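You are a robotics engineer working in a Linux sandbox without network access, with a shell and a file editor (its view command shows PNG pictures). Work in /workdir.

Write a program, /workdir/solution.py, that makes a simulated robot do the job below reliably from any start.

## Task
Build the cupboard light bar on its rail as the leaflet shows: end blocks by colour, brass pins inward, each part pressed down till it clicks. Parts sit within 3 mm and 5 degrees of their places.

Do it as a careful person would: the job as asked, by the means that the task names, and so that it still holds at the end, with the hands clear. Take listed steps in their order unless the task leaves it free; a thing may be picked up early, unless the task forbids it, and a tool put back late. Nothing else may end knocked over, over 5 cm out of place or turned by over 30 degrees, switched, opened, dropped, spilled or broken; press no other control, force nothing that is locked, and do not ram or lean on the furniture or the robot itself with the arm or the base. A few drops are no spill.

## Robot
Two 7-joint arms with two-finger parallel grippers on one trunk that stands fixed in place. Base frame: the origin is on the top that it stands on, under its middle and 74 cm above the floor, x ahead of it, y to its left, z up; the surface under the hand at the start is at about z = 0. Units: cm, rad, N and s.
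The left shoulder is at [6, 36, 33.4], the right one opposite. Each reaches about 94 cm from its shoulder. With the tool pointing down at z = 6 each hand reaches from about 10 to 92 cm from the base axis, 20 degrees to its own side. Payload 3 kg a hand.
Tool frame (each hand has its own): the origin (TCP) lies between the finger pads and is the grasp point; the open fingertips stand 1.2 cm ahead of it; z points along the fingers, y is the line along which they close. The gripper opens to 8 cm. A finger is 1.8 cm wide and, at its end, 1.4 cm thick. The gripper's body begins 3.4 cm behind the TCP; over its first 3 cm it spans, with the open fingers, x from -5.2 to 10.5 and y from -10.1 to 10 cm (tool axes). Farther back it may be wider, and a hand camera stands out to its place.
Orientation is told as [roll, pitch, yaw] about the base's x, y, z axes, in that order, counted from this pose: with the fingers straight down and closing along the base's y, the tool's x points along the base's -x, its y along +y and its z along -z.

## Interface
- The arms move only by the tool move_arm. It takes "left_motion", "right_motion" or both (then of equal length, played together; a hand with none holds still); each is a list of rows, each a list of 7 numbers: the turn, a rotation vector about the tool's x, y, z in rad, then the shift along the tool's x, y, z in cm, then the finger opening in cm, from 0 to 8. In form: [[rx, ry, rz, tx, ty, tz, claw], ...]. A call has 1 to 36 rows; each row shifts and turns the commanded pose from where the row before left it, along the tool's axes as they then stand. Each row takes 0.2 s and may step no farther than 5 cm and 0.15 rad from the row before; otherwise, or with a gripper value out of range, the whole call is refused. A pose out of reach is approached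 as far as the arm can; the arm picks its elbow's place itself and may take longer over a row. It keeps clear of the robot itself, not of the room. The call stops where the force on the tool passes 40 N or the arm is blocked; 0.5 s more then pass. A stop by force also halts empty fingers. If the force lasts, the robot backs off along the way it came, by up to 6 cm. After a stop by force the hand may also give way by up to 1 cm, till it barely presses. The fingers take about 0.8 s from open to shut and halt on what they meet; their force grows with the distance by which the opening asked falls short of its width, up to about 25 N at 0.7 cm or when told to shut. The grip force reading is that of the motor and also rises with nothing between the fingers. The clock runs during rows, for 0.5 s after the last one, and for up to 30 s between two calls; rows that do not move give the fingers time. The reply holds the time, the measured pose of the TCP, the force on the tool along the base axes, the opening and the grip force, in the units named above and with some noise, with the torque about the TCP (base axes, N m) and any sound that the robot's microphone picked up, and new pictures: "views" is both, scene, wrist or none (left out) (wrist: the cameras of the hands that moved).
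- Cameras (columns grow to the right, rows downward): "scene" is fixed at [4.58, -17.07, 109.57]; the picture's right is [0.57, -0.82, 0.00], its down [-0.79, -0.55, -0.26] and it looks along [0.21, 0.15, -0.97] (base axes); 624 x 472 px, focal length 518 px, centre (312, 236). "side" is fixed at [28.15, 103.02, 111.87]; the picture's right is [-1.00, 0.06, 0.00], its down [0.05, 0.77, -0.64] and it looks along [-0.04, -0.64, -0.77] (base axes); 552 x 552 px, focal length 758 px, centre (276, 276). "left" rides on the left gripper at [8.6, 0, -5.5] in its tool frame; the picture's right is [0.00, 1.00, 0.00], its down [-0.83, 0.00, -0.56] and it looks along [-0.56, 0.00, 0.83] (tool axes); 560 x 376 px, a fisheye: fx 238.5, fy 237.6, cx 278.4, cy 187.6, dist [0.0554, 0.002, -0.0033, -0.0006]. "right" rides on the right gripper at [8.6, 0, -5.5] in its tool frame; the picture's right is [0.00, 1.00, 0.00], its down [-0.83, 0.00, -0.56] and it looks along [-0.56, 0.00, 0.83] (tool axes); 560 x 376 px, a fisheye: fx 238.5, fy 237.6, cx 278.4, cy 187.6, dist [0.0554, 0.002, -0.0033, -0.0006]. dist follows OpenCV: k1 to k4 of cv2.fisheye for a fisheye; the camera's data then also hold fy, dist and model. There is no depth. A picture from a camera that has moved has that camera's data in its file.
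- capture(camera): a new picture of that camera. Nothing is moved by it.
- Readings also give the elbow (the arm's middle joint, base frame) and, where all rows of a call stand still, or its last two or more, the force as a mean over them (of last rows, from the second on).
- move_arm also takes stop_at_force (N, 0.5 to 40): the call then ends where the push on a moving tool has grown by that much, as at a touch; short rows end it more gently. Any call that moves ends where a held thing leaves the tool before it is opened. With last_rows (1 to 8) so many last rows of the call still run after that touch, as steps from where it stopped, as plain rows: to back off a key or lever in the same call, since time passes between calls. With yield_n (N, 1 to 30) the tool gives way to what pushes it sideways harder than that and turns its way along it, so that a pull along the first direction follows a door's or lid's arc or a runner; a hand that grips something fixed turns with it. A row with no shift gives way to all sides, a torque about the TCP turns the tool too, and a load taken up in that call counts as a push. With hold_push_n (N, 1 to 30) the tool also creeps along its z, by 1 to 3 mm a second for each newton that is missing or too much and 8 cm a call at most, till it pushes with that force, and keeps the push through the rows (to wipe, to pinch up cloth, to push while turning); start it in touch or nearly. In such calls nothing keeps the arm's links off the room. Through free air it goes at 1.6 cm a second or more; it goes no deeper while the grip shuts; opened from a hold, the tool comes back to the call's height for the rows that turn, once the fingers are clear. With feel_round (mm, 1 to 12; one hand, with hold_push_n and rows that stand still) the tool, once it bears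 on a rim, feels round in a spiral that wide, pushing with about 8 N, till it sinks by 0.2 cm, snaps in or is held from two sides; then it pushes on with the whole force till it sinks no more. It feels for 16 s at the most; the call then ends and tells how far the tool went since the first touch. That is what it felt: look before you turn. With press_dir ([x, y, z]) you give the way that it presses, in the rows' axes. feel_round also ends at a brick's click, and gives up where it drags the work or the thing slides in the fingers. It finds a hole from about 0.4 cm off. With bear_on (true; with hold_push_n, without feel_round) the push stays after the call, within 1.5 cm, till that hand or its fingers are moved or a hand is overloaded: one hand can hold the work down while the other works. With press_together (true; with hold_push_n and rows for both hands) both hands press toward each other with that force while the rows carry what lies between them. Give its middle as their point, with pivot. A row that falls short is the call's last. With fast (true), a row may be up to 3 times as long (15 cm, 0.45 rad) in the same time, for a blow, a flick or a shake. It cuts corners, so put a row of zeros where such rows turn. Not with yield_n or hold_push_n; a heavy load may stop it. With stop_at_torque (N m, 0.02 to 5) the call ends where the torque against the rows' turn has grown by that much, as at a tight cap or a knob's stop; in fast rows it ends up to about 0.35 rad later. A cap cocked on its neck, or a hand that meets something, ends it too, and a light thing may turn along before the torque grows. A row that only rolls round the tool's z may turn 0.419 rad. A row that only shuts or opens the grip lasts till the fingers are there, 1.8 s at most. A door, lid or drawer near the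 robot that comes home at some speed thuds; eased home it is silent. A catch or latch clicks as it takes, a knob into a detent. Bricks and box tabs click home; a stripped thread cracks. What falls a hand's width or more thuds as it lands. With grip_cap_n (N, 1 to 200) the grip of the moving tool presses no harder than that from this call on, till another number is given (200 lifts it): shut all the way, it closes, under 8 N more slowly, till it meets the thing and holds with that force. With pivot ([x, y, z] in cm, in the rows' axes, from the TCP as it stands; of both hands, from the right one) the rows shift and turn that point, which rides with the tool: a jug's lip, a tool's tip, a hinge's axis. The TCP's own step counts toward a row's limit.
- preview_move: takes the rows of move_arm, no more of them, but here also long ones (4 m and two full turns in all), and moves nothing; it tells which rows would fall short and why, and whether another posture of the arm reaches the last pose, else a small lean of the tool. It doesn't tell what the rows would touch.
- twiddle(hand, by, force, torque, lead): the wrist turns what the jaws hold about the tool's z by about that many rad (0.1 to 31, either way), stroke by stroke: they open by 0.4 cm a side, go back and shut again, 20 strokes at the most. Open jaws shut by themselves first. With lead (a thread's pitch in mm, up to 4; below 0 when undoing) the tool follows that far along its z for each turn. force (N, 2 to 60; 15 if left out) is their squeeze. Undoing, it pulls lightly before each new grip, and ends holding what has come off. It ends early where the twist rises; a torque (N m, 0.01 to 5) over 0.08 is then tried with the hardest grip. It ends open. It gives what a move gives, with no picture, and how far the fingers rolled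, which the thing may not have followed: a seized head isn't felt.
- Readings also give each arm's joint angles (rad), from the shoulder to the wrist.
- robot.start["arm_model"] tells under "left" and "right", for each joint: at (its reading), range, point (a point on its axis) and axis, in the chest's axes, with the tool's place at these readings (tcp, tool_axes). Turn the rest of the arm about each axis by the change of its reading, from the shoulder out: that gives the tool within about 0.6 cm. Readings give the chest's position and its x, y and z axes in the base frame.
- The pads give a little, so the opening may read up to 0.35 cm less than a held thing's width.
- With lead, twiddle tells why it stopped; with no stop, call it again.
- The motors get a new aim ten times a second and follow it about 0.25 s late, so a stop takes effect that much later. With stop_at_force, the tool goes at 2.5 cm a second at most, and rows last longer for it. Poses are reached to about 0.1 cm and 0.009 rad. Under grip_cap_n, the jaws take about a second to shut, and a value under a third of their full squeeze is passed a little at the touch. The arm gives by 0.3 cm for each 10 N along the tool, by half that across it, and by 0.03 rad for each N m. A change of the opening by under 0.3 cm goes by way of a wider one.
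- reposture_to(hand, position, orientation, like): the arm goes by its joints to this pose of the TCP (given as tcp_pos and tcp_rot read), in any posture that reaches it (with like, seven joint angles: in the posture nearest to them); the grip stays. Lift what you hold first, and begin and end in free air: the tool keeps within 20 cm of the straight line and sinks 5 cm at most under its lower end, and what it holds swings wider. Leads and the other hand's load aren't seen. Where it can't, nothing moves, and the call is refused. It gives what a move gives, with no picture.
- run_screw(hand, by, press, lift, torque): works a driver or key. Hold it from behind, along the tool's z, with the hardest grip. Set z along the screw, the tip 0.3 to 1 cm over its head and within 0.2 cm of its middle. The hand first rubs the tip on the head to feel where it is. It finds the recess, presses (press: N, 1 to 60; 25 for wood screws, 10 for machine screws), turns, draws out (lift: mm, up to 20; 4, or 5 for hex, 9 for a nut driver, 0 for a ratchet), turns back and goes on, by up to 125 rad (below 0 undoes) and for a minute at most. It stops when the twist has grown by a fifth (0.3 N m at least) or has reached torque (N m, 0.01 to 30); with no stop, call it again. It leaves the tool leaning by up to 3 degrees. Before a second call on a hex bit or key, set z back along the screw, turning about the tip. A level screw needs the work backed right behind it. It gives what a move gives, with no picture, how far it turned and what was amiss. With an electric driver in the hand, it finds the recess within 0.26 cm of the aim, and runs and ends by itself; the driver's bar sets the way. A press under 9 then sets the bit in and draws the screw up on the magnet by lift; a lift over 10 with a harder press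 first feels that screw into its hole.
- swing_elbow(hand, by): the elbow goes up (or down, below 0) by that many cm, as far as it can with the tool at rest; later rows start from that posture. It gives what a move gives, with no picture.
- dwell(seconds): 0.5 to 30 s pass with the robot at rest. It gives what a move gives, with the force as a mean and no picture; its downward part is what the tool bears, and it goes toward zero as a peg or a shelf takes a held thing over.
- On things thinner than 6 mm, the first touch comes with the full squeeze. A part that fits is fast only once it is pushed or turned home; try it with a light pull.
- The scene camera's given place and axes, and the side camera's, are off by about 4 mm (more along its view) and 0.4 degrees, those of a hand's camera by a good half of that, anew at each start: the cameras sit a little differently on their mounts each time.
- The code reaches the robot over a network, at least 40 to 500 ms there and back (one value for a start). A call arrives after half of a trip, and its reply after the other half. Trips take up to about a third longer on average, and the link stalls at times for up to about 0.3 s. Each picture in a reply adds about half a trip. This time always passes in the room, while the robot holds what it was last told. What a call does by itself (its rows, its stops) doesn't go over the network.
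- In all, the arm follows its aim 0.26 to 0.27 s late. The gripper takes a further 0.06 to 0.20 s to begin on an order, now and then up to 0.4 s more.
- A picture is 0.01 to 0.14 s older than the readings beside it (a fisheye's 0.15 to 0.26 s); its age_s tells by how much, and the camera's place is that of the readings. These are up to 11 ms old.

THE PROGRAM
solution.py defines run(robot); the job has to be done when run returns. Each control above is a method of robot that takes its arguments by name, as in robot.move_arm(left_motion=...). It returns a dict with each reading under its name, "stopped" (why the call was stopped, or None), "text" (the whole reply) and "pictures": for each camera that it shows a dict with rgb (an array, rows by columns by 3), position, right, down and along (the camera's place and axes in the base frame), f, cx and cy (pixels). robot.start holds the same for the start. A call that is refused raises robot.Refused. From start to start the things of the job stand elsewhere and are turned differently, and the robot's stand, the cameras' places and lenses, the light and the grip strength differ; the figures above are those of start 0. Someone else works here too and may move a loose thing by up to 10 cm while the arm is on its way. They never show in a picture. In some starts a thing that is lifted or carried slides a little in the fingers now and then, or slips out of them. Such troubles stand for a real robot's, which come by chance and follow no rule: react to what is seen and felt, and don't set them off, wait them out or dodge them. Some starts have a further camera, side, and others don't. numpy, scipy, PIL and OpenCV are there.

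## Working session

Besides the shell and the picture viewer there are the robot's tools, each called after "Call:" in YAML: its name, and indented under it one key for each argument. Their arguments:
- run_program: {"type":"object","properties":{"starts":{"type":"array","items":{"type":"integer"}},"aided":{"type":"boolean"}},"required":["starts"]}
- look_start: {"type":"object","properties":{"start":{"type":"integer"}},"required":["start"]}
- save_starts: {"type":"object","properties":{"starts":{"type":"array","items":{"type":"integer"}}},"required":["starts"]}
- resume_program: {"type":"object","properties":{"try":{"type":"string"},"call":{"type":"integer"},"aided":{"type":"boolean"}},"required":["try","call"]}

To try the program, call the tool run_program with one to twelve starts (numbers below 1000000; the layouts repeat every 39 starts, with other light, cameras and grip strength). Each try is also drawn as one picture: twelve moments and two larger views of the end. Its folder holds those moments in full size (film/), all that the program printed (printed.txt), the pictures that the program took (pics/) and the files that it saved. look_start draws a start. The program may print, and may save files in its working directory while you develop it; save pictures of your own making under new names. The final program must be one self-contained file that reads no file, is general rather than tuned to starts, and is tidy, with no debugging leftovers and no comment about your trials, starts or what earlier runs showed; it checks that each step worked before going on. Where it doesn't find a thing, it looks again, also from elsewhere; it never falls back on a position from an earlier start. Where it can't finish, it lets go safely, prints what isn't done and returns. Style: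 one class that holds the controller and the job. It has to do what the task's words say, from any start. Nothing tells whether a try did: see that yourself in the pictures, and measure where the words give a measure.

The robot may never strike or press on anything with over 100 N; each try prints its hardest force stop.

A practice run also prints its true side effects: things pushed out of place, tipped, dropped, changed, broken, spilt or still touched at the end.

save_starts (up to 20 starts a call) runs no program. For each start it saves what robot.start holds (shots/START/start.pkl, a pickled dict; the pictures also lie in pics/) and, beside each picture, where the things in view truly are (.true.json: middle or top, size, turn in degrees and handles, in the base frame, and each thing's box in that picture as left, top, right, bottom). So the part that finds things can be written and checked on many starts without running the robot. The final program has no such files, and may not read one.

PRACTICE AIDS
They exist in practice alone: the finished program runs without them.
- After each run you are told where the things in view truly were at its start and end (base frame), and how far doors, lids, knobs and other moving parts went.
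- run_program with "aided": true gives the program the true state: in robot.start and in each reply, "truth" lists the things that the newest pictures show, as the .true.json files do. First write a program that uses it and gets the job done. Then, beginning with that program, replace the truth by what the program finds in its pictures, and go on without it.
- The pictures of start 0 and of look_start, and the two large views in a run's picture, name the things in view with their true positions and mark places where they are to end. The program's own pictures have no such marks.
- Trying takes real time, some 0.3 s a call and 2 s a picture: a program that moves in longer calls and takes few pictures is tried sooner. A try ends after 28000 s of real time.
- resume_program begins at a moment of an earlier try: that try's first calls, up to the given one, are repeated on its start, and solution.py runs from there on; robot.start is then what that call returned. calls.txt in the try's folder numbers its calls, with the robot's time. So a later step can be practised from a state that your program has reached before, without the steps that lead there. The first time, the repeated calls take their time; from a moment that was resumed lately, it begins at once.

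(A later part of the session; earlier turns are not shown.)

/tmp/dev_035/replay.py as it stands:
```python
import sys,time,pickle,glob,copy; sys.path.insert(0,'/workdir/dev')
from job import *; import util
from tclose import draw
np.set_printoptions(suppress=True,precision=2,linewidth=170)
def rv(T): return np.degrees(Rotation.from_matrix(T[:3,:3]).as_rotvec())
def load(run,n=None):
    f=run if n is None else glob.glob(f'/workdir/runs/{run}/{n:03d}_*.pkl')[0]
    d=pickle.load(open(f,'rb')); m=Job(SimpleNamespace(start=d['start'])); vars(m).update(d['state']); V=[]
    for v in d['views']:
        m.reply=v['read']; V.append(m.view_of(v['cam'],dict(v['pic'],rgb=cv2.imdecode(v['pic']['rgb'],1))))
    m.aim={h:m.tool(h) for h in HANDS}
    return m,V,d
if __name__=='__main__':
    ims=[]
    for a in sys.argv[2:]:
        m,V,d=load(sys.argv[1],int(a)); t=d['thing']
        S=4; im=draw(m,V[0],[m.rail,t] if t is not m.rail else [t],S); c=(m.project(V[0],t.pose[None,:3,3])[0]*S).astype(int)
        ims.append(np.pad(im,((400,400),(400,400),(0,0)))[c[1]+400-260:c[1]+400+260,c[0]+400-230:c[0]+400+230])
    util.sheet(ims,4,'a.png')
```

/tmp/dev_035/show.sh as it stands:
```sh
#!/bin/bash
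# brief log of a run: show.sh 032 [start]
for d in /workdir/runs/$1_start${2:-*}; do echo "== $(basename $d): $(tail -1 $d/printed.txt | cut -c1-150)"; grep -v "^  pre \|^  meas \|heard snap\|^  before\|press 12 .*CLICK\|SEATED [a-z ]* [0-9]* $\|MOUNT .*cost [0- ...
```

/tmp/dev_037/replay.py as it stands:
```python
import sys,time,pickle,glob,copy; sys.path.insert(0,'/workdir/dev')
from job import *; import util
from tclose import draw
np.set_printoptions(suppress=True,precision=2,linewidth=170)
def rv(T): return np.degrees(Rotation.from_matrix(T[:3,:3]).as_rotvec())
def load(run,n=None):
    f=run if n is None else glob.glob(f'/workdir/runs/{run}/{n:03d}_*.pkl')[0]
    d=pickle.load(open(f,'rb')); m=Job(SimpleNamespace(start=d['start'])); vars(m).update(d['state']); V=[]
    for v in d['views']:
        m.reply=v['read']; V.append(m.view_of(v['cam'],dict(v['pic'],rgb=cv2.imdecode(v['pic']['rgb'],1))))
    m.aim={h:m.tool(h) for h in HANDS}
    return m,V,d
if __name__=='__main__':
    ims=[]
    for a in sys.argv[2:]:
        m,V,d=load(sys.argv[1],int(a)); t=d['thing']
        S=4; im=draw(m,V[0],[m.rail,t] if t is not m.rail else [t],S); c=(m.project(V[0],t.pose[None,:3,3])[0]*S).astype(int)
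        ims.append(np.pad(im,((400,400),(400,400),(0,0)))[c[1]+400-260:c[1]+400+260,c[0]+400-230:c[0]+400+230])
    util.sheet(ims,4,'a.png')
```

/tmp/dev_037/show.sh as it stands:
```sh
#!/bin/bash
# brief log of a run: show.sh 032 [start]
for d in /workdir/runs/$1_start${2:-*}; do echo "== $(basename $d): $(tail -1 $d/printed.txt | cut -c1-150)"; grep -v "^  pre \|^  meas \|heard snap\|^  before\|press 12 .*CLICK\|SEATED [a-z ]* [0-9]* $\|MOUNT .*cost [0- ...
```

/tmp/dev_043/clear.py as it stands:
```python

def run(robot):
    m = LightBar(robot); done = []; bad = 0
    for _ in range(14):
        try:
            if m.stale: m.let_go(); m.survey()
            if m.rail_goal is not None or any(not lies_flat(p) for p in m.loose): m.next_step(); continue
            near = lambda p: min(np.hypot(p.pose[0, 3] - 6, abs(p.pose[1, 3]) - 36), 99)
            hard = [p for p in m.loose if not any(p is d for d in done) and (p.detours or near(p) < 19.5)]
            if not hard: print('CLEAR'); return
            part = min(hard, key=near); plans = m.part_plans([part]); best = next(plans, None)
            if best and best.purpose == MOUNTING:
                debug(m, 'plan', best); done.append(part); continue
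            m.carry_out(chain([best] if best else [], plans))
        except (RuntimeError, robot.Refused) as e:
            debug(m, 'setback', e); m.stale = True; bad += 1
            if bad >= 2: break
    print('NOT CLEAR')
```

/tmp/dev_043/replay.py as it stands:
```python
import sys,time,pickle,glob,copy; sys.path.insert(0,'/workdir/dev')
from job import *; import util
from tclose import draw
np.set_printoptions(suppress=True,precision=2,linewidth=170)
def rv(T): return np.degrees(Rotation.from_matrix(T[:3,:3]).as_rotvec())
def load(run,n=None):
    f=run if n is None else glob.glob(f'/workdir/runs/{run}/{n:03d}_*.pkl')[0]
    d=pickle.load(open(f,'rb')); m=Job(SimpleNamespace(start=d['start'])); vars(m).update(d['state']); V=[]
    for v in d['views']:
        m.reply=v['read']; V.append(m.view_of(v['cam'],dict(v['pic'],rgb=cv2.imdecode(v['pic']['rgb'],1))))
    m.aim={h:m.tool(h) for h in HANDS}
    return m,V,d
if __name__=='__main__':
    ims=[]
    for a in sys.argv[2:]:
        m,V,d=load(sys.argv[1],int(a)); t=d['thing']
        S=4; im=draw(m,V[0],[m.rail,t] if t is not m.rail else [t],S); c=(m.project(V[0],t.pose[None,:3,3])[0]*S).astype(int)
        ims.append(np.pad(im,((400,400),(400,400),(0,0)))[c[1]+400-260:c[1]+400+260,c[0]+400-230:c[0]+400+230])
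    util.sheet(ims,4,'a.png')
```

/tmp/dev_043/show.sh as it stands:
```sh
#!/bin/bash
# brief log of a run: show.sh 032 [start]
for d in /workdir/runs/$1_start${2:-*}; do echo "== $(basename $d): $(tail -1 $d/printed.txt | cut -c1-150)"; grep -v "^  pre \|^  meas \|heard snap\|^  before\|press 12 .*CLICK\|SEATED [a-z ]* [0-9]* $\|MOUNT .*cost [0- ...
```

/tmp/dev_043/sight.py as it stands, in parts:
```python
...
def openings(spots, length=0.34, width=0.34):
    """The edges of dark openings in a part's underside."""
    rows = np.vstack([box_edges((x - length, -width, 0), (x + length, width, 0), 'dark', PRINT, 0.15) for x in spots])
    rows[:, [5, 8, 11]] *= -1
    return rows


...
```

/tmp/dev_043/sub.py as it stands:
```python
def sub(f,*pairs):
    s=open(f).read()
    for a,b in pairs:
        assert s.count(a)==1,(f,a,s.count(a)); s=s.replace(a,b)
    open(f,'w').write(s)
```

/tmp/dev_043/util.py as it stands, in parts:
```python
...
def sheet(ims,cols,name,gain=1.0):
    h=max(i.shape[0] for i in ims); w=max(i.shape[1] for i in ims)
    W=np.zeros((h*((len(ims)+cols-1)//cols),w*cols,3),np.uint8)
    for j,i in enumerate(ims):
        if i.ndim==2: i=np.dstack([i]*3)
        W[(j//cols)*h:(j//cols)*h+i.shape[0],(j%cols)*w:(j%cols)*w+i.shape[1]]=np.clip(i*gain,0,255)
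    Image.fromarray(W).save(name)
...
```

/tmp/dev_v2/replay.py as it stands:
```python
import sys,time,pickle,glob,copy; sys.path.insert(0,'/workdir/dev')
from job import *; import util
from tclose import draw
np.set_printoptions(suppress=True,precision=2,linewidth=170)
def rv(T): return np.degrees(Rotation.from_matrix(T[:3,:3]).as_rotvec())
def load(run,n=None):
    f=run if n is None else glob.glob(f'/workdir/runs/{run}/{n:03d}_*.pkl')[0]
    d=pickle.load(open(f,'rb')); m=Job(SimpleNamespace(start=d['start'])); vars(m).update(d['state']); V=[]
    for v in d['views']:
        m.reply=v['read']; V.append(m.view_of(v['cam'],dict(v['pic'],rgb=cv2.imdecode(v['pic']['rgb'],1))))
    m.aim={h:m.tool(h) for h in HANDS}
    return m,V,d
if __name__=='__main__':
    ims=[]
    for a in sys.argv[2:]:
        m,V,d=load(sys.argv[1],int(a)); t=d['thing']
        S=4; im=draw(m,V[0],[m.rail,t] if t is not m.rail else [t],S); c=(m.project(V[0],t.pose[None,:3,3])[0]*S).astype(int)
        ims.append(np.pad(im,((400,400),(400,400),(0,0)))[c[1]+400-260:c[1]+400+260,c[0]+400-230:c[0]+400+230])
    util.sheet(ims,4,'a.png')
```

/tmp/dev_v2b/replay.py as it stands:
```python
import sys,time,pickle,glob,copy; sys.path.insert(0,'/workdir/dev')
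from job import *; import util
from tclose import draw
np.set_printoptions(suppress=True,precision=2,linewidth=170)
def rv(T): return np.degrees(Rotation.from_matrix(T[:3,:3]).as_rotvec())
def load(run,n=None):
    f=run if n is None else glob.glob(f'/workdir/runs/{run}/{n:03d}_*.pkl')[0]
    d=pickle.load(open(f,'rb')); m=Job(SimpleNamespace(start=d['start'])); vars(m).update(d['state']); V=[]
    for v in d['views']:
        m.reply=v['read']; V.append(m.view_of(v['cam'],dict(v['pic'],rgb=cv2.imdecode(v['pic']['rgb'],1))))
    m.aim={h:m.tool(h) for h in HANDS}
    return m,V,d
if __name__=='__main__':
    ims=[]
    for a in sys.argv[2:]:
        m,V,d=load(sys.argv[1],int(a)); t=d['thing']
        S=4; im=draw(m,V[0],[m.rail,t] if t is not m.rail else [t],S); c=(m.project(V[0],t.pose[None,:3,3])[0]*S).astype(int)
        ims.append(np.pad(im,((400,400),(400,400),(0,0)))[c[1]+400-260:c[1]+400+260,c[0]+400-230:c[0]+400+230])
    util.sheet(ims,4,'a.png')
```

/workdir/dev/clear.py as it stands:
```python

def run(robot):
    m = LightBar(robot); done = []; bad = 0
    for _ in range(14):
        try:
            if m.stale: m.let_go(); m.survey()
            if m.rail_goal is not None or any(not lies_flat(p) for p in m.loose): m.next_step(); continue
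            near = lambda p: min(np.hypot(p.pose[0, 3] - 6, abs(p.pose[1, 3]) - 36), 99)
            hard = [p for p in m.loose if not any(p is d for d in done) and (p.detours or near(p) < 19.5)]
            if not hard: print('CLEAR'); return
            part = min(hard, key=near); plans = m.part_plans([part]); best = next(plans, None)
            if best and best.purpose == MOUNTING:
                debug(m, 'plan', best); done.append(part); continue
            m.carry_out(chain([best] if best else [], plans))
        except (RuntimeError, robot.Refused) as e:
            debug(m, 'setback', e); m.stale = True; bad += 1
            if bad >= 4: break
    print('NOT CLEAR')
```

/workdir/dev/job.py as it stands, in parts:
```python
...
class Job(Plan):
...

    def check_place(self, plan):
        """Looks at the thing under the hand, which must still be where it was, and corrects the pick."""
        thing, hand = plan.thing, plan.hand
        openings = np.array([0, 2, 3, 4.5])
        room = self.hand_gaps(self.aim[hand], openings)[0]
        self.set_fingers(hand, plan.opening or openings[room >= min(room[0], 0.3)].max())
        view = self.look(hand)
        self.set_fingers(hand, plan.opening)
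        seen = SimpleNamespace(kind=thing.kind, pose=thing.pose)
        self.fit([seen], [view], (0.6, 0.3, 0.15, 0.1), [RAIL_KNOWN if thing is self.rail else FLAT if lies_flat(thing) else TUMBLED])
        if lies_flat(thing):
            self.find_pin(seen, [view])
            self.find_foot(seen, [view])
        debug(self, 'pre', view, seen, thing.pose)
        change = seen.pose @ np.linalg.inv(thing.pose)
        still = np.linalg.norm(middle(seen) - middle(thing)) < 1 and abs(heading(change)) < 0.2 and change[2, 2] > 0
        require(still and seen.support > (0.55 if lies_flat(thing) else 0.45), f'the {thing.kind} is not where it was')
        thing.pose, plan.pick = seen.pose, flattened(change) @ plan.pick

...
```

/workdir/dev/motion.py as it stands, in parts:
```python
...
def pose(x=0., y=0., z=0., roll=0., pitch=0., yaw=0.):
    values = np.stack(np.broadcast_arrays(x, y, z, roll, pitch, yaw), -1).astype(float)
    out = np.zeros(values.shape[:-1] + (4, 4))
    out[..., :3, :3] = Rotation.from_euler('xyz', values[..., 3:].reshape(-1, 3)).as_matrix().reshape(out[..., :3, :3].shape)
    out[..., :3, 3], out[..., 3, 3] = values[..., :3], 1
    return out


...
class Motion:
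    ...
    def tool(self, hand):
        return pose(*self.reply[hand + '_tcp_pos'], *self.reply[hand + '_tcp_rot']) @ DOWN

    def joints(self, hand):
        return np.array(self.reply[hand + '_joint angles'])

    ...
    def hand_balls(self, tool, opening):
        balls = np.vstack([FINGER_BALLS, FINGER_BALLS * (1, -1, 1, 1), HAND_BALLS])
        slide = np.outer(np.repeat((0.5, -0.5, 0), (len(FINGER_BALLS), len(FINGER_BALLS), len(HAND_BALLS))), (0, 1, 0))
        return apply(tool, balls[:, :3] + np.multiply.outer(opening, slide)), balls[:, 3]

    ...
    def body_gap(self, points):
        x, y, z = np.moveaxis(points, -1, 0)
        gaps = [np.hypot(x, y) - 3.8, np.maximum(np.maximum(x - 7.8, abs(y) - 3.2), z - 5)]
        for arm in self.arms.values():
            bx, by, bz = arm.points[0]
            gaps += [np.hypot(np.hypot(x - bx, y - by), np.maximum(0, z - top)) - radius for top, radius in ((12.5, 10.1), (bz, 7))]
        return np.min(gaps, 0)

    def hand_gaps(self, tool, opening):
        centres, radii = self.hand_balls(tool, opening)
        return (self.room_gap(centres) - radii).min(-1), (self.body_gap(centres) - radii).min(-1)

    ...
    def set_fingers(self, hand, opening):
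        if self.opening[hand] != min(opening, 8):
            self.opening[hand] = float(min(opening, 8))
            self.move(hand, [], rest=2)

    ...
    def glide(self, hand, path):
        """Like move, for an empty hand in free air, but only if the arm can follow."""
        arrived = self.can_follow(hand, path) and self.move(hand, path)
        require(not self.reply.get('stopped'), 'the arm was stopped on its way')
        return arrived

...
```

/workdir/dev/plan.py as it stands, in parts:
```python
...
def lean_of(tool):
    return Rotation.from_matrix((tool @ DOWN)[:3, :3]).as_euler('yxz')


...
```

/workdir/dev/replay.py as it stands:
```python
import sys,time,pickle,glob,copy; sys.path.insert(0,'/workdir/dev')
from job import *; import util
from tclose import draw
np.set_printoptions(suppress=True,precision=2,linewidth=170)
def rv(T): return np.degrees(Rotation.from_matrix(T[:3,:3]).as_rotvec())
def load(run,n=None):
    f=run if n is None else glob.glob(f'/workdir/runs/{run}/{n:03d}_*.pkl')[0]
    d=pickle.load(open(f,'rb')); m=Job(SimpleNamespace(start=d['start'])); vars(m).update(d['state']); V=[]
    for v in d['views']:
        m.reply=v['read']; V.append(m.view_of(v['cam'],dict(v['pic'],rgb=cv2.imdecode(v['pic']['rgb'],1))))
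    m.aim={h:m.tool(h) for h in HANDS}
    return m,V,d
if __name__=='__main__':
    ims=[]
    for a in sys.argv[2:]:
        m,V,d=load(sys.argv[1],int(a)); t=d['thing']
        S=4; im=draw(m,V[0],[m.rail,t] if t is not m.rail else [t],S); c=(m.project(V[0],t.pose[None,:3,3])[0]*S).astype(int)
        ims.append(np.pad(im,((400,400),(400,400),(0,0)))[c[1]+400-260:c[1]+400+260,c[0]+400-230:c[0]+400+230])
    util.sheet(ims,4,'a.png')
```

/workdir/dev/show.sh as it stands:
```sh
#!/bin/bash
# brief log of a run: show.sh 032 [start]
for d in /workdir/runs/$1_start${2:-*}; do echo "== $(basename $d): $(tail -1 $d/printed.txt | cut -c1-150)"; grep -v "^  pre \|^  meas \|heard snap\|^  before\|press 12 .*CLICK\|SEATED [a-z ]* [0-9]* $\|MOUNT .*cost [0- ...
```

Call:
run_program:
  starts: [30,69,108,31]

```text
start 30: the program ran to its end; ended at 428 s after 203 calls; force stops 0; side effects: none; picture: runs/044_start30/film.png
truly, at the start (base frame, cm): light rail middle [28.5, 15.5, 0.6], turned -90.0 degrees; lamp module middle [38.3, 52.2, 1.1], turned -5.0 degrees; lamp module middle [36.4, 23.8, 1.1], turned -87.0 degrees; lamp module middle [11.8, 19.5, 1.1], turned 78.0 degrees; lamp module middle [37.4, 10.3, 1.1], turned -104.0 degrees; power block middle [43.6, 44.8, 1.1], turned -146.0 degrees; sensor block middle [24.6, -15.4, 1.1], turned -101.0 degrees; link piece middle [53.4, 43.0, 0.7], turned 65.0 degrees; link piece middle [43.5, 2.2, 0.7], turned 13.0 degrees; link piece middle [20.2, -5.0, 0.7], turned 46.0 degrees; link piece middle [46.8, -16.1, 0.7], turned -83.0 degrees; link piece middle [15.8, 41.1, 0.7], turned -24.0 degrees; opal cover middle [44.6, 18.9, 1.2], turned -83.0 degrees; opal cover middle [37.3, 33.9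, 1.2], turned 155.0 degrees; opal cover middle [21.1, 6.6, 1.2], turned -113.0 degrees; opal cover middle [40.1, -9.2, 1.2], turned 108.0 degrees
truly, at the end (base frame, cm): light rail middle [28.5, 15.5, 0.6], turned -90.0 degrees; lamp module middle [38.3, 52.2, 1.1], turned -5.0 degrees; lamp module middle [36.4, 23.8, 1.1], turned -87.0 degrees; lamp module middle [11.8, 19.5, 1.1], turned 78.0 degrees; lamp module middle [37.4, 10.3, 1.1], turned -104.0 degrees; power block middle [43.6, 44.8, 1.1], turned -146.0 degrees; sensor block middle [24.6, -15.4, 1.1], turned -101.0 degrees; link piece middle [53.4, 43.0, 0.7], turned 65.0 degrees; link piece middle [43.5, 2.2, 0.7], turned 13.0 degrees; link piece middle [20.2, -5.0, 0.7], turned 46.0 degrees; link piece middle [46.8, -16.1, 0.7], turned -83.0 degrees; link piece middle [21.9, 34.5, 0.7], turned -24.0 degrees; opal cover middle [44.6, 18.9, 1.2], turned -83.0 degrees; opal cover middle [37.3, 33.9, 1.2], turned 155.0 degrees; opal cover middle [21.1, 6.6, 1.2], turned -113.0 degrees; opal cover middle [40.1, -9.2, 1.2], turned 108.0 degrees
CLEAR

start 69: the program ran to its end; ended at 337 s after 160 calls; force stops 1, the hardest at 47 N; side effects: none; picture: runs/044_start69/film.png
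truly, at the start (base frame, cm): light rail middle [28.5, 15.5, 0.6], turned -90.0 degrees; lamp module middle [38.3, 52.2, 1.1], turned -5.0 degrees; lamp module middle [36.4, 23.8, 1.1], turned -87.0 degrees; lamp module middle [11.8, 19.5, 1.1], turned 78.0 degrees; lamp module middle [37.4, 10.3, 1.1], turned -104.0 degrees; power block middle [43.6, 44.8, 1.1], turned -146.0 degrees; sensor block middle [24.6, -15.4, 1.1], turned -101.0 degrees; link piece middle [53.4, 43.0, 0.7], turned 65.0 degrees; link piece middle [43.5, 2.2, 0.7], turned 13.0 degrees; link piece middle [20.2, -5.0, 0.7], turned 46.0 degrees; link piece middle [46.8, -16.1, 0.7], turned -83.0 degrees; link piece middle [15.8, 41.1, 0.7], turned -24.0 degrees; opal cover middle [44.6, 18.9, 1.2], turned -83.0 degrees; opal cover middle [37.3, 33.9, 1.2], turned 155.0 degrees; opal cover middle [21.1, 6.6, 1.2], turned -113.0 degrees; opal cover middle [40.1, -9.2, 1.2], turned 108.0 degrees
truly, at the end (base frame, cm): light rail middle [28.5, 15.5, 0.6], turned -90.0 degrees; lamp module middle [38.3, 52.2, 1.1], turned -5.0 degrees; lamp module middle [36.4, 23.8, 1.1], turned -87.0 degrees; lamp module middle [11.8, 19.5, 1.1], turned 78.0 degrees; lamp module middle [37.4, 10.3, 1.1], turned -104.0 degrees; power block middle [43.6, 44.8, 1.1], turned -146.0 degrees; sensor block middle [24.6, -15.4, 1.1], turned -101.0 degrees; link piece middle [53.4, 43.0, 0.7], turned 65.0 degrees; link piece middle [43.5, 2.2, 0.7], turned 13.0 degrees; link piece middle [20.2, -5.0, 0.7], turned 46.0 degrees; link piece middle [46.8, -16.1, 0.7], turned -83.0 degrees; link piece middle [35.8, -0.5, 0.7], turned 1.0 degrees; opal cover middle [44.6, 18.9, 1.2], turned -83.0 degrees; opal cover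 middle [37.3, 33.9, 1.2], turned 155.0 degrees; opal cover middle [21.1, 6.6, 1.2], turned -113.0 degrees; opal cover middle [40.1, -9.2, 1.2], turned 108.0 degrees
CLEAR

start 108: the program ran to its end; ended at 309 s after 158 calls; force stops 0; side effects: none; picture: runs/044_start108/film.png
truly, at the start (base frame, cm): light rail middle [28.5, 15.5, 0.6], turned -90.0 degrees; lamp module middle [38.3, 52.2, 1.1], turned -5.0 degrees; lamp module middle [36.4, 23.8, 1.1], turned -87.0 degrees; lamp module middle [11.8, 19.5, 1.1], turned 78.0 degrees; lamp module middle [37.4, 10.3, 1.1], turned -104.0 degrees; power block middle [43.6, 44.8, 1.1], turned -146.0 degrees; sensor block middle [24.6, -15.4, 1.1], turned -101.0 degrees; link piece middle [53.4, 43.0, 0.7], turned 65.0 degrees; link piece middle [43.5, 2.2, 0.7], turned 13.0 degrees; link piece middle [20.2, -5.0, 0.7], turned 46.0 degrees; link piece middle [46.8, -16.1, 0.7], turned -83.0 degrees; link piece middle [15.8, 41.1, 0.7], turned -24.0 degrees; opal cover middle [44.6, 18.9, 1.2], turned -83.0 degrees; opal cover middle [37.3, 33.9, 1.2], turned 155.0 degrees; opal cover middle [21.1, 6.6, 1.2], turned -113.0 degrees; opal cover middle [40.1, -9.2, 1.2], turned 108.0 degrees
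truly, at the end (base frame, cm): light rail middle [28.5, 15.5, 0.6], turned -90.0 degrees; lamp module middle [38.3, 52.2, 1.1], turned -5.0 degrees; lamp module middle [36.4, 23.8, 1.1], turned -87.0 degrees; lamp module middle [11.8, 19.5, 1.1], turned 78.0 degrees; lamp module middle [37.4, 10.3, 1.1], turned -104.0 degrees; power block middle [43.6, 44.8, 1.1], turned -146.0 degrees; sensor block middle [24.6, -15.4, 1.1], turned -101.0 degrees; link piece middle [53.4, 43.0, 0.7], turned 65.0 degrees; link piece middle [43.5, 2.2, 0.7], turned 13.0 degrees; link piece middle [20.2, -5.0, 0.7], turned 46.0 degrees; link piece middle [46.8, -16.1, 0.7], turned -83.0 degrees; link piece middle [35.8, -0.4, 0.7], turned 0.0 degrees; opal cover middle [44.6, 18.9, 1.2], turned -83.0 degrees; opal cover middle [37.3, 33.9, 1.2], turned 155.0 degrees; opal cover middle [21.1, 6.6, 1.2], turned -113.0 degrees; opal cover middle [40.1, -9.2, 1.2], turned 108.0 degrees
CLEAR

start 31: the program ran to its end; ended at 135 s after 65 calls; force stops 0; side effects: none; picture: runs/044_start31/film.png
truly, at the start (base frame, cm): light rail middle [28.0, 5.9, 0.6], turned -89.0 degrees; lamp module middle [41.8, 37.7, 1.1], turned 4.0 degrees; lamp module middle [36.3, 7.8, 1.1], turned -115.0 degrees; lamp module middle [17.1, 13.1, 1.1], turned 107.0 degrees; lamp module middle [39.5, -22.1, 1.1], turned 76.0 degrees; power block middle [31.4, 36.3, 1.1], turned 176.0 degrees; sensor block middle [17.9, -12.7, 1.1], turned 78.0 degrees; link piece middle [51.6, 36.5, 0.7], turned -83.0 degrees; link piece middle [16.8, 30.4, 0.7], turned 81.0 degrees; link piece middle [48.1, -22.9, 0.7], turned 150.0 degrees; link piece middle [56.8, -24.9, 0.7], turned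 110.0 degrees; link piece middle [52.3, 42.7, 0.7], turned -79.0 degrees; opal cover middle [43.5, 30.2, 1.2], turned -166.0 degrees; opal cover middle [36.1, 20.7, 1.2], turned -7.0 degrees; opal cover middle [36.1, -6.1, 1.2], turned -88.0 degrees; opal cover middle [43.4, -9.3, 1.2], turned -110.0 degrees
truly, at the end (base frame, cm): light rail middle [28.0, 5.9, 0.6], turned -89.0 degrees; lamp module middle [41.8, 37.7, 1.1], turned 4.0 degrees; lamp module middle [36.3, 7.8, 1.1], turned -115.0 degrees; lamp module middle [17.1, 13.1, 1.1], turned 107.0 degrees; lamp module middle [39.5, -22.1, 1.1], turned 76.0 degrees; power block middle [31.4, 36.3, 1.1], turned 176.0 degrees; sensor block middle [17.9, -12.7, 1.1], turned 78.0 degrees; link piece middle [51.6, 36.5, 0.7], turned -83.0 degrees; link piece middle [17.8, 4.1, 0.7], turned 45.0 degrees; link piece middle [48.1, -22.9, 0.7], turned 150.0 degrees; link piece middle [56.8, -24.9, 0.7], turned 110.0 degrees; link piece middle [52.3, 42.7, 0.7], turned -79.0 degrees; opal cover middle [43.5, 30.2, 1.2], turned -166.0 degrees; opal cover middle [36.1, 20.7, 1.2], turned -7.0 degrees; opal cover middle [36.1, -6.1, 1.2], turned -88.0 degrees; opal cover middle [43.4, -9.3, 1.2], turned -110.0 degrees
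CLEAR
```

```bash
cd /workdir/dev; W=260 ./show.sh 044
```

```text
== 044_start108: CLEAR
52 survey #1 views 14 loose 15 lost 0 seated 0 wall 75.0 rail [28.5  15.45] -90.0 sup 0.77 goal False cpu 6
  80 looked round #2 [15.73 41.11] 5
80 SLIDE link [15.7 41.1] -> [16.7 40.1  0. ]  left cost 77.2 grip [-1.2 -0.3  2.8] [1. 0.] [1. 0.] q [-1.7  0.9  1.3  2.9 -1.   1.7  0.6]
  94 it found no way there; nothing moved
  94 PREVIEW left hand would fall short: row 7 (row 7: the arm would meet the robot's body; short by 0.9 cm and 0.07 rad; another posture of the arm reaches the last pose)
  94 plan fails
94 SLIDE link [15.7 41.1] -> [16.7 40.1  0. ]  right cost 77.4 grip [-1.2 -0.3  2.8] [1. 0.] [1. 0.] q [1.2 1.2 0.1 1.  1.  1.2 1.1]
  126 slid [ 1.1  -0.93  0.02] of [ 0.93 -1.05  0.  ]
182 survey #4 views 14 loose 15 lost 0 seated 0 wall 74.5 rail [28.49 15.49] -90.0 sup 0.74 goal False cpu 16
182 SLIDE link [16.3 40.5] -> [18.3 39.5  0. ]  right cost 66.6 grip [-0.4 -0.4  3.3] [-0.68 -0.45] [-0.68 -0.45] q [ 0.9  1.3  0.8  1.   0.   1.1 -2.4]
  210 slid [ 1.74 -0.9   0.01] of [ 1.87 -0.98  0.  ]
268 survey #6 views 14 loose 15 lost 0 seated 0 wall 75.0 rail [28.52 15.49] -90.0 sup 0.75 goal False cpu 25
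268 LAY link [18.  39.4] -> [36.  -0.5  0. ]  right cost 28.2 grip [-0.8 -0.2  2.1] [ 0.7  -0.15] [ 0.7  -0.15] q [0.8 1.2 0.7 1.1 0.  1.  1.6]
== 044_start30: CLEAR
60 survey #1 views 14 loose 15 lost 0 seated 0 wall 75.0 rail [28.52 15.5 ] -90.0 sup 0.70 goal False cpu 5
  91 looked round #2 [15.73 41.17] 5
91 SLIDE link [15.7 41.2] -> [16.7 40.2  0. ]  left cost 77.5 grip [-1.2 -0.3  2.8] [1. 0.] [1. 0.] q [-1.7  0.9  1.3  2.9 -1.   1.7  0.6]
  105 it found no way there; nothing moved
  105 PREVIEW left hand would fall short: row 7 (row 7: the arm would meet the robot's body; short by 0.7 cm and 0.052 rad; another posture of the arm reaches the last pose)
  105 plan fails
105 SLIDE link [15.7 41.2] -> [17.7 40.2  0. ]  right cost 77.7 grip [-0.4 -0.4  3.3] [-0.68 -0.45] [-0.68 -0.45] q [ 0.9  1.4  0.8  0.9  0.   1.2 -2.4]
  138 slid [ 1.89 -0.86  0.03] of [ 1.92 -0.96  0.  ]
201 survey #4 views 14 loose 15 lost 0 seated 0 wall 74.5 rail [28.5  15.52] -90.0 sup 0.69 goal False cpu 16
201 LAY link [17.3 40.4] -> [14.  -4.5  0. ]  right cost 36.2 grip [-0.8 -0.2  2.1] [ 0.85 -0.15] [ 0.85 -0.15] q [1.2 1.1 0.  1.  0.9 1.2 1.3]
  219 PREVIEW right hand would fall short: row 1 (row 1: the arm would meet the robot's body; short by 7.2 cm and 0.0 rad; no clear posture reaches the last pose from here)
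  219 plan fails
219 SLIDE link [17.3 40.4] -> [23.3 38.4  0. ]  right cost 39.8 grip [-1.   1.1  3. ] [ 0.85 -0.15] [ 0.85 -0.15] q [1.  1.1 0.4 1.2 0.6 1.  1.4]
  242 slid [ 2.04 -0.62 -0.41] of [ 5.85 -1.94 -0.  ]
304 survey #6 views 14 loose 15 lost 0 seated 0 wall 74.5 rail [28.53 15.5 ] -90.0 sup 0.71 goal False cpu 25
304 LAY link [18.  40.3] -> [14.  -4.5  0. ]  left cost 30.1 grip [-0.8 -0.   2.1] [0.85 0.  ] [0.85 0.  ] q [-1.7  0.9  1.4  2.9 -1.1  1.6  0.5]
  324 it found no way there; nothing moved
  324 PREVIEW left hand would fall short: row 7 (row 7: the arm would meet the robot's body; short by 0.4 cm and 0.052 rad; another posture of the arm reaches the last pose)
  324 plan fails
324 SLIDE link [18.  40.3] -> [22.  34.3  0. ]  right cost 32.2 grip [-0.6  0.   2.9] [-0.55  0.  ] [-0.55  0.  ] q [ 0.7  1.4  1.2  1.1 -0.7  1.  -1.3]
  364 slid [ 4.04 -5.77 -0.  ] of [ 3.98 -5.95  0.  ]
427 survey #8 views 14 loose 15 lost 0 seated 0 wall 75.0 rail [28.5 15.5] -90.0 sup 0.68 goal False cpu 34
== 044_start31: CLEAR
53 survey #1 views 14 loose 15 lost 0 seated 0 wall 74.5 rail [28.02  5.98] -88.9 sup 0.77 goal False cpu 5
  88 looked round #2 [16.85 30.44] 6
88 LAY link [16.8 30.4] -> [18.  4.  0.]  right cost 32.9 grip [-0.2 -0.5  2.1] [0.85 0.15] [0.85 0.15] q [1.2 0.8 0.  1.6 1.  1.1 0.6]
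== 044_start69: CLEAR
60 survey #1 views 14 loose 15 lost 0 seated 0 wall 74.5 rail [28.46 15.46] -90.0 sup 0.75 goal False cpu 5
  91 looked round #2 [15.7 41.1] 5
91 SLIDE link [15.7 41.1] -> [16.7 40.1  0. ]  left cost 78.2 grip [-1.2 -0.3  2.8] [1. 0.] [1. 0.] q [-1.7  0.9  1.3  2.9 -1.   1.7  0.6]
  103 it found no way there; nothing moved
  103 PREVIEW left hand would fall short: row 7 (row 7: the arm would meet the robot's body; short by 0.8 cm and 0.07 rad; another posture of the arm reaches the last pose)
  103 plan fails
103 SLIDE link [15.7 41.1] -> [16.7 40.1  0. ]  right cost 78.4 grip [-1.2 -0.3  2.8] [1. 0.] [1. 0.] q [1.2 1.2 0.1 1.  1.  1.2 1.1]
  122 REPLY ['stops so far: 1, the hardest at 47 N', "stopped in row 1 (right hand): the force on the tool passed its limit at 47 N (the readings are from after the stop) (hand on the robot's body); the commanded p"]
  136 slid [ 0.6  -0.8  -0.02] of [ 0.81 -1.05  0.  ]
197 survey #4 views 14 loose 15 lost 0 seated 0 wall 74.5 rail [28.44 15.47] -90.0 sup 0.75 goal False cpu 15
197 SLIDE link [16.3 40.2] -> [18.3 40.2  0. ]  right cost 67.3 grip [-0.4 -0.4  3.3] [-0.68 -0.45] [-0.68 -0.45] q [ 0.8  1.3  0.8  1.   0.   1.1 -2.4]
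  228 slid [ 1.77  0.17 -0.02] of [1.87 0.08 0.  ]
292 survey #6 views 14 loose 15 lost 0 seated 0 wall 74.5 rail [28.46 15.46] -90.0 sup 0.75 goal False cpu 24
292 LAY link [18.2 40.3] -> [36.  -0.5  0. ]  right cost 26.8 grip [-0.8 -0.2  2.1] [ 0.7  -0.15] [ 0.7  -0.15] q [0.9 1.3 0.7 1.1 0.  1.  1.6]
```

```bash
cd /workdir/runs/044_start69; ls; awk -F'[ :]' '{print}' calls.txt | sed -n 48,72p | cut -c1-330
```

```text
001_survey.pkl
002_round.pkl
003_pre.pkl
004_survey.pkl
005_pre.pkl
006_survey.pkl
007_pre.pkl
calls.txt
film
film.png
log.txt
pics
printed.txt
solution.py
48 104.1 s preview_move
49 106.9 s reposture_to
50 109.0 s move_arm
51 110.8 s move_arm
52 114.6 s reposture_to
53 117.4 s reposture_to
54 117.8 s preview_move
55 120.3 s move_arm
56 120.7 s preview_move
57 122.5 s move_arm
58 122.9 s capture
59 124.8 s move_arm
60 126.9 s move_arm
61 130.5 s move_arm
62 133.4 s move_arm
63 134.9 s move_arm
64 136.4 s move_arm
65 138.1 s move_arm
66 139.2 s reposture_to
67 141.0 s move_arm
68 143.4 s reposture_to
69 146.1 s reposture_to
70 148.2 s move_arm
71 148.6 s capture
72 149.2 s capture
```

```bash
cd /workdir/dev; cat > z1.py <<'EOF'
from replay import *
ims=[]
for run in ('044_start69','044_start108'):
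    m,V,d=load(run,3); T=m.tool('right'); print(T[:3,3],lean_of(T),m.reply['right_opening'],m.reply['right_force'],m.reply['right_ft_torque'],m.joints('left'))
    for o in (0,2,3,4.5):
        c,r=m.hand_balls(T,o); g=m.body_gap(c)-r; print(o,g.min(),g.argmin(),c[g.argmin()])
    ims.append(cv2.resize(cv2.imdecode(d['views'][0]['pic']['rgb'],1),None,fx=1.4,fy=1.4))
util.sheet(ims,2,'a.png')
EOF
python z1.py
```

```text
[17.21 41.91  8.3 ] [ 1.    0.02 -0.36] 3.55 [3.1, 5.2, 1.9] [-0.06, 0.05, 0.0] [-0.53 -0.82  0.    2.22  0.    1.75 -0.53]
0 0.31804292546938095 22 [16.51 31.96 11.43]
2 0.19797013144008346 5 [16.06 40.53  8.25]
3 -0.14955052488144638 5 [15.89 40.06  8.24]
4.5 -0.6470692024692468 5 [15.62 39.36  8.23]
[17.31 41.44  8.39] [ 1.    0.02 -0.37] 3.94 [6.2, 26.6, -5.7] [0.15, -0.14, -0.45] [-0.54 -0.82  0.    2.22  0.01  1.74 -0.54]
0 0.5037107931212482 22 [16.51 31.5  11.52]
2 0.1031211874280622 5 [16.15 40.07  8.34]
3 -0.2323213880820294 5 [15.97 39.6   8.33]
4.5 -0.7100451126365162 5 [15.7  38.9   8.32]
```

View /workdir/dev/a.png

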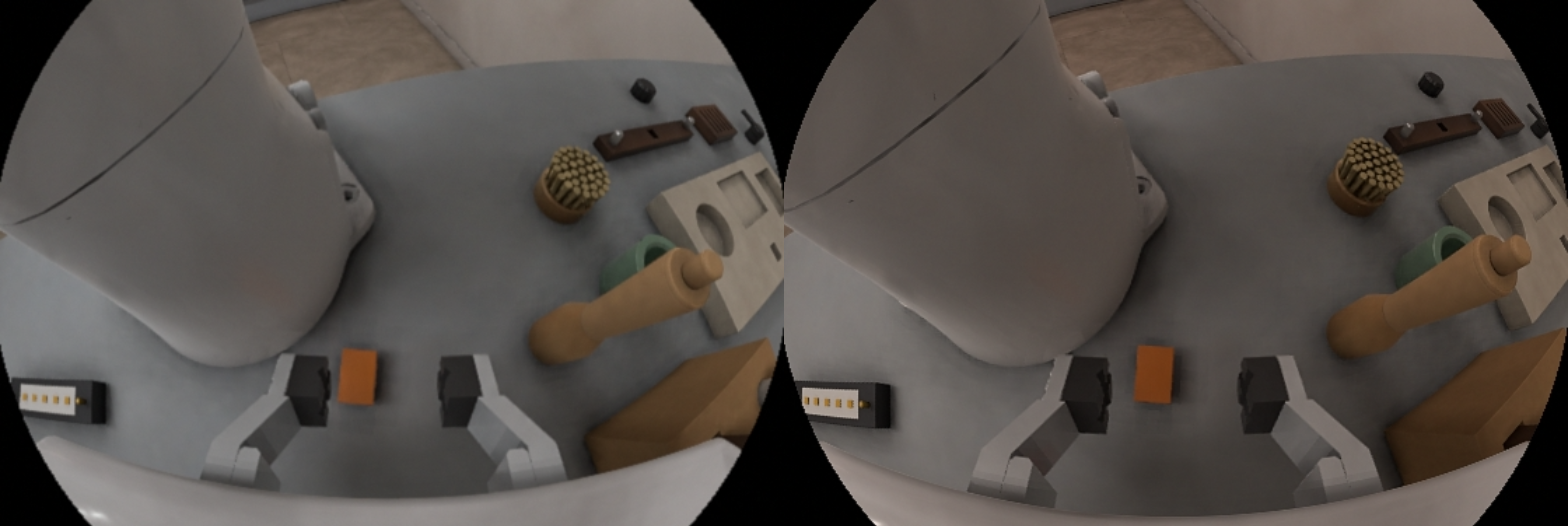

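```bash
cd /workdir/dev; sed -n 113,175p sight.py; sed -n 385,465p sight.py
```

```text
def thinned(views):
    """Views with no more than the map of the room needs."""
    return [SimpleNamespace(**{**vars(view), 'rgb': None, 'colours': None, 'free': None}) for view in views]


class Sight(Motion):
    def __init__(self, robot):
        super().__init__(robot)
        self.shapes = {kind: shape_of(kind) for kind in SIZE}
        self.mounts = {camera: np.eye(4) for camera in ('scene',) + HANDS}
        self.table_hues = {camera: [] for camera in self.mounts}
        self.rail = None
        self.loose = []
        self.seated = []

    def look(self, camera):
        reply = self.robot.capture(camera=camera)
        self.listen(reply)
        return self.view_of(camera, reply['pictures'][camera])

    def view_of(self, camera, picture):
        frame = np.eye(4)
        frame[:3] = np.transpose([picture[key] for key in ('right', 'down', 'along', 'position')])
        lens = (lambda angle: angle * np.polyval([*picture['dist'][::-1], 1], angle * angle)) if picture.get('model') == 'fisheye' else np.tan
        view = SimpleNamespace(camera=camera, frame=frame, rgb=picture['rgb'], lens=lens,
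                               focal=np.array([picture['f'], picture.get('fy', picture['f'])]), centre=np.array([picture['cx'], picture['cy']]))
        height, width = view.rgb.shape[:2]
        pixels = np.dstack(np.meshgrid(np.arange(1.5, width, 4), np.arange(1.5, height, 4)))
        flat = (pixels.reshape(-1, 2) - view.centre) / view.focal
        radius = np.linalg.norm(flat, axis=1)
        angle = np.interp(radius, lens(np.linspace(0, 1.5, 300)), np.linspace(0, 1.5, 300))
        rays = np.c_[flat * (np.sin(angle) / radius)[:, None], np.cos(angle)] @ frame[:3, :3].T
        blocked = self.robot_in_view(camera, frame[:3, 3], rays) | (camera in HANDS) & (radius * view.focal[0] > width / 2 - 14)
        view.free = cv2.resize(1 - blocked.reshape(pixels.shape[:2]).astype(np.float32), (width, height))
        ground = frame[0, 3] - rays[:, 0] * frame[2, 3] / np.minimum(rays[:, 2], -1e-3)
        view.colours = self.colours(view, (~blocked & (rays[:, 2] < -0.6) & (ground > 0) & (ground < 52)).reshape(pixels.shape[:2]))
        patches = ndimage.label(np.pad(cv2.erode(view.colours[..., TABLE], np.ones((2, 2))) > 0.6 * 255, 1))[0]
        view.table = (patches > 0) & (np.bincount(patches.ravel()) > SMALLEST_PATCH)[patches]
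        return view

    def robot_in_view(self, camera, eye, rays):
        balls = [(0, 0, z, 5) for z in range(2, 45, 4)]
        solids = []
        for hand in HANDS:
            centres, radii = self.arm_balls(hand, self.joints(hand)[None])
            balls += [(*centre, radius + 1.5) for centre, radius in zip(centres[0, ARM], radii[ARM])]
            balls += [(*self.arms[hand].points[0, :2], z, 9) for z in range(5, 42, 6)]
            half = self.reply[hand + '_opening'] / 2
            boxes = [((-3, -10.5, -11), (3, 10.5, -3.2))] + [((-4.5, -4.5, -30), (4.5, 4.5, -11)), ((-5, -2, -9), (11, 2, -4))] * (hand != camera)
            for side in (-1, 1):
                for (x, y0, z0), (y1, z1) in (((1.0, -0.05, -1.2), (1.4, 1.3)), ((1.2, 0.3, -3.6), (2.8, -0.7))):
                    y0, y1 = sorted((side * (half + y0), side * (half + y1)))
                    boxes.append(((-x, y0, z0), (x, y1, z1)))
            solids.append((self.tool(hand), boxes))
        balls = np.array(balls)
        offsets = balls[:, :3] - eye
        tangents = np.sqrt(np.maximum((offsets ** 2).sum(1) - balls[:, 3] ** 2, 1))
        outside = np.linalg.norm(offsets, axis=1) > balls[:, 3]
        return (rays @ offsets.T > tangents)[:, outside].any(1) | hidden(eye, eye + 200 * rays, solids)

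    def colours(self, view, bench):
        """Per pixel, how well (0 to 255) it matches each colour class, judged against the table's own colour."""
            edges, boxes = np.vstack([edges, more]), boxes + list(np.sort(apply(part.place, np.array(solids)), 1))
        return edges, boxes

    def edges(self, view, frame, edges, solids, reach):
        """Finds a model's edges in a picture: points, the pixel miss across each, its gradient in space, a weight,
        and whether it is on the outline."""
        camera = self.camera_frame(view)
        points = apply(frame, edges[:, :3])
        toward = (camera[:3, 3] - points) @ frame[:3, :3]
        distance = np.linalg.norm(toward, axis=1)
        first, second = (edges[:, 6:9] * toward).sum(1) > 0, (edges[:, 9:12] * toward).sum(1) > 0
        outline = np.where(edges[:, 15] == PRINT, first, first != second)
        pixels = self.project(view, points)
        keep = (outline | first & (edges[:, 15] == CREASE)) & (self.sample(view.free, pixels[None])[0] > 0.99)
        keep &= (pixels > 4).all(1) & (pixels < np.subtract(view.free.shape[::-1], 5)).all(1) & (distance < view.focal[0] / 3)
        keep[keep] = ~hidden(camera[:3, 3], points[keep], solids)
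        if keep.sum() < 4:
            return None
        edges, points, pixels, distance, first, outline = (a[keep] for a in (edges, points, pixels, distance, first, outline))
        slope = np.stack([self.project(view, points + 0.01 * axis) - pixels for axis in np.eye(3)], -1) / 0.01
        along = np.einsum('nij,nj->ni', slope, edges[:, 3:6] @ frame[:3, :3].T)
        along /= np.linalg.norm(along, axis=1, keepdims=True) + 1e-9
        across = along[:, ::-1] * (1, -1)
        inward = -np.where(first[:, None], edges[:, 9:12], edges[:, 6:9]) @ frame[:3, :3].T
        across *= np.sign(np.einsum('ni,nij,nj->n', across, slope, inward) + 1e-12)[:, None]
        span = np.clip(reach * view.focal[0] / distance, 1.6, 16)[:, None]
        offsets = np.arange(-np.ceil(span.max()) - 2, np.ceil(span.max()) + 2.1, 0.5)
        line = pixels[:, None] + offsets[:, None] * across[:, None]
        profile = np.mean([self.sample(view.rgb, line + shift * along[:, None]) for shift in (-1, 0, 1)], 0)
        change = ndimage.gaussian_filter1d(profile, 1.3, axis=1, order=1, mode='nearest') * 2
        tint = edges[:, None, 12:15] * outline[:, None, None]
        strength = np.where(tint.any(2), (change * tint).sum(2), np.linalg.norm(change, axis=2))
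        peak = (strength == ndimage.maximum_filter1d(strength, 3)) & (abs(offsets) <= span) & (strength > 2)
        score = peak * strength * np.exp(-(offsets / span) ** 2)
        index = np.clip(score.argmax(1), 1, len(offsets) - 2)
        before, middle, after = (strength[np.arange(len(index)), index + k] for k in (-1, 0, 1))
        miss = offsets[index] + np.clip(0.25 * (before - after) / np.minimum(before - 2 * middle + after, -1e-6), -0.5, 0.5)
        weight = peak.any(1) * ramp(middle, 0, 12) * np.where(outline, 1, 0.6)
        return points, miss, np.einsum('ni,nij->nj', across, slope), weight, outline & (edges[:, 15] != PRINT)

    def fit(self, things, views, reaches=(0.6, 0.3, 0.15, 0.1), freedom=None, calibrate=(), doubt=1.0):
        """Moves things (and the named cameras' mounts) till their edges match the pictures, and sets their support.
        Each has a seventh unknown: by how many pixels blur and rounded edges make it look smaller."""
        models = [self.model(thing) for thing in things]
        origins = [thing.pose for thing in things] + [self.mounts[camera] for camera in calibrate]
        prior = np.array(list(freedom or [FLAT] * len(things)) + [doubt * np.array(MOUNT)] * len(calibrate))
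        prior = np.diag((0.5 / np.c_[prior, np.full(len(prior), SHRINK)].ravel()) ** 2)
        state = np.zeros((len(origins), 7))
        for reach in reaches:
            solids = [(thing.pose, boxes) for thing, (_, boxes) in zip(things, models)]
            blocks = []
            for view, (index, thing) in product(views, enumerate(things)):
                found = self.edges(view, thing.pose, models[index][0], solids if len(things) < 4 else solids[index:index + 1], reach)
                if found:
                    points, miss, gradient, weight, outline = found
                    rows, columns = np.c_[leverage(thing.pose, points, gradient), outline], 7 * index + np.arange(7)
                    if view.camera in calibrate:
                        rows = np.c_[rows, -leverage(self.camera_frame(view), points, gradient)]
                        columns = np.r_[columns, 7 * (len(things) + calibrate.index(view.camera)) + np.arange(6)]
                    blocks.append((index, columns, rows, miss, weight))
            change = np.zeros(state.size)
            for scale in (3, 1.5, 1, 0.7, 0.5)[0 if reach > 0.2 else 1:]:
                normal, pull = prior.copy(), -prior @ state.ravel()
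                for _, columns, rows, miss, weight in blocks:
                    weighted = rows.T * weight ** 2 / (1 + ((miss - rows @ change[columns]) / scale) ** 2)
                    normal[np.ix_(columns, columns)] += weighted @ rows
                    pull[columns] += weighted @ miss
                change = np.linalg.solve(normal, pull)
            state[:, :6] += change.reshape(state.shape)[:, :6]
            moved = [origin @ pose(*shift[:6]) for origin, shift in zip(origins, state)]
            self.mounts.update(zip(calibrate, moved[len(things):]))
            for thing, frame in zip(things, moved):
                thing.pose = frame
        counts = np.zeros((len(things), 2))
        for index, columns, rows, miss, weight in blocks:
            counts[index] += ((abs(miss - rows @ change[columns]) < 0.8) & (weight > 0.15)).sum(), len(miss)
        for thing, (hits, tries) in zip(things, counts):
            thing.support, thing.evidence = hits / max(tries, 20), hits - tries / 2

    def find_rail(self, views):
        """The rail, known by its red and its blue end; None if these views don't show it."""
```

```bash
cd /workdir/dev; cat > ed.py <<'EOF'
from sub import sub
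sub('job.py',
('''    def check_place(self, plan):
''','''    def part_fingers(self, hand):
        """Takes shut fingers out of the camera's view as far as there is room, drawing back a little if that helps."""
        least = np.minimum(self.hand_gaps(self.aim[hand], 0), 0.3)
        for opening, back in product((4.5, 3, 2), (0, 1.5)):
            stance = self.aim[hand] @ pose(z=-back)
            if (self.hand_gaps(stance, opening) >= least).all() and (not back or self.glide(hand, [stance])):
                return self.set_fingers(hand, opening)

    def check_place(self, plan):
'''),
('''        openings = np.array([0, 2, 3, 4.5])
        room = self.hand_gaps(self.aim[hand], openings)[0]
        self.set_fingers(hand, plan.opening or openings[room >= min(room[0], 0.3)].max())
''','''        if not plan.opening:
            self.part_fingers(hand)
'''))
EOF
python ed.py; python build.py clear.py
```

```text
1828 lines
```

Call:
run_program:
  starts: [69,147]

```text
start 69: the program ran to its end; ended at 331 s after 165 calls; force stops 0; side effects: none; picture: runs/045_start69/film.png
truly, at the start (base frame, cm): light rail middle [28.5, 15.5, 0.6], turned -90.0 degrees; lamp module middle [38.3, 52.2, 1.1], turned -5.0 degrees; lamp module middle [36.4, 23.8, 1.1], turned -87.0 degrees; lamp module middle [11.8, 19.5, 1.1], turned 78.0 degrees; lamp module middle [37.4, 10.3, 1.1], turned -104.0 degrees; power block middle [43.6, 44.8, 1.1], turned -146.0 degrees; sensor block middle [24.6, -15.4, 1.1], turned -101.0 degrees; link piece middle [53.4, 43.0, 0.7], turned 65.0 degrees; link piece middle [43.5, 2.2, 0.7], turned 13.0 degrees; link piece middle [20.2, -5.0, 0.7], turned 46.0 degrees; link piece middle [46.8, -16.1, 0.7],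 turned -83.0 degrees; link piece middle [15.8, 41.1, 0.7], turned -24.0 degrees; opal cover middle [44.6, 18.9, 1.2], turned -83.0 degrees; opal cover middle [37.3, 33.9, 1.2], turned 155.0 degrees; opal cover middle [21.1, 6.6, 1.2], turned -113.0 degrees; opal cover middle [40.1, -9.2, 1.2], turned 108.0 degrees
truly, at the end (base frame, cm): light rail middle [28.5, 15.5, 0.6], turned -90.0 degrees; lamp module middle [38.3, 52.2, 1.1], turned -5.0 degrees; lamp module middle [36.4, 23.8, 1.1], turned -87.0 degrees; lamp module middle [11.8, 19.5, 1.1], turned 78.0 degrees; lamp module middle [37.4, 10.3, 1.1], turned -104.0 degrees; power block middle [43.6, 44.8, 1.1], turned -146.0 degrees; sensor block middle [24.6, -15.4, 1.1], turned -101.0 degrees; link piece middle [53.4, 43.0, 0.7], turned 65.0 degrees; link piece middle [43.5, 2.2, 0.7], turned 13.0 degrees; link piece middle [20.2, -5.0, 0.7], turned 46.0 degrees; link piece middle [46.8, -16.1, 0.7], turned -83.0 degrees; link piece middle [23.2, 37.2, 0.7], turned -25.0 degrees; opal cover middle [44.6, 18.9, 1.2], turned -83.0 degrees; opal cover middle [37.3, 33.9, 1.2], turned 155.0 degrees; opal cover middle [21.1, 6.6, 1.2], turned -113.0 degrees; opal cover middle [40.1, -9.2, 1.2], turned 108.0 degrees
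CLEAR

start 147: the program ran to its end; ended at 420 s after 238 calls; force stops 0; side effects: none; picture: runs/045_start147/film.png
truly, at the start (base frame, cm): light rail middle [28.5, 15.5, 0.6], turned -90.0 degrees; lamp module middle [38.3, 52.2, 1.1], turned -5.0 degrees; lamp module middle [36.4, 23.8, 1.1], turned -87.0 degrees; lamp module middle [11.8, 19.5, 1.1], turned 78.0 degrees; lamp module middle [37.4, 10.3, 1.1], turned -104.0 degrees; power block middle [43.5, 44.8, 1.1], turned -146.0 degrees; sensor block middle [24.6, -15.4, 1.1], turned -101.0 degrees; link piece middle [53.3, 43.0, 0.7], turned 65.0 degrees; link piece middle [43.5, 2.2, 0.7], turned 13.0 degrees; link piece middle [20.2, -5.0, 0.7], turned 46.0 degrees; link piece middle [46.8, -16.1, 0.7], turned -83.0 degrees; link piece middle [15.7, 41.1, 0.7], turned -24.0 degrees; opal cover middle [44.6, 18.9, 1.2], turned -83.0 degrees; opal cover middle [37.3, 33.9, 1.2], turned 155.0 degrees; opal cover middle [21.1, 6.6, 1.2], turned -113.0 degrees; opal cover middle [40.1, -9.1, 1.2], turned 108.0 degrees
truly, at the end (base frame, cm): light rail middle [28.5, 15.5, 0.6], turned -90.0 degrees; lamp module middle [38.3, 52.2, 1.1], turned -5.0 degrees; lamp module middle [36.4, 23.8, 1.1], turned -87.0 degrees; lamp module middle [11.8, 19.5, 1.1], turned 78.0 degrees; lamp module middle [37.4, 10.3, 1.1], turned -104.0 degrees; power block middle [43.5, 44.8, 1.1], turned -146.0 degrees; sensor block middle [24.6, -15.4, 1.1], turned -101.0 degrees; link piece middle [53.3, 43.0, 0.7], turned 65.0 degrees; link piece middle [43.5, 2.2, 0.7], turned 13.0 degrees; link piece middle [20.2, -5.0, 0.7], turned 46.0 degrees; link piece middle [46.8, -16.1, 0.7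], turned -83.0 degrees; link piece middle [23.1, 37.2, 0.7], turned -24.0 degrees; opal cover middle [44.6, 18.9, 1.2], turned -83.0 degrees; opal cover middle [37.3, 33.9, 1.2], turned 155.0 degrees; opal cover middle [21.1, 6.6, 1.2], turned -113.0 degrees; opal cover middle [40.1, -9.1, 1.2], turned 108.0 degrees
CLEAR
```

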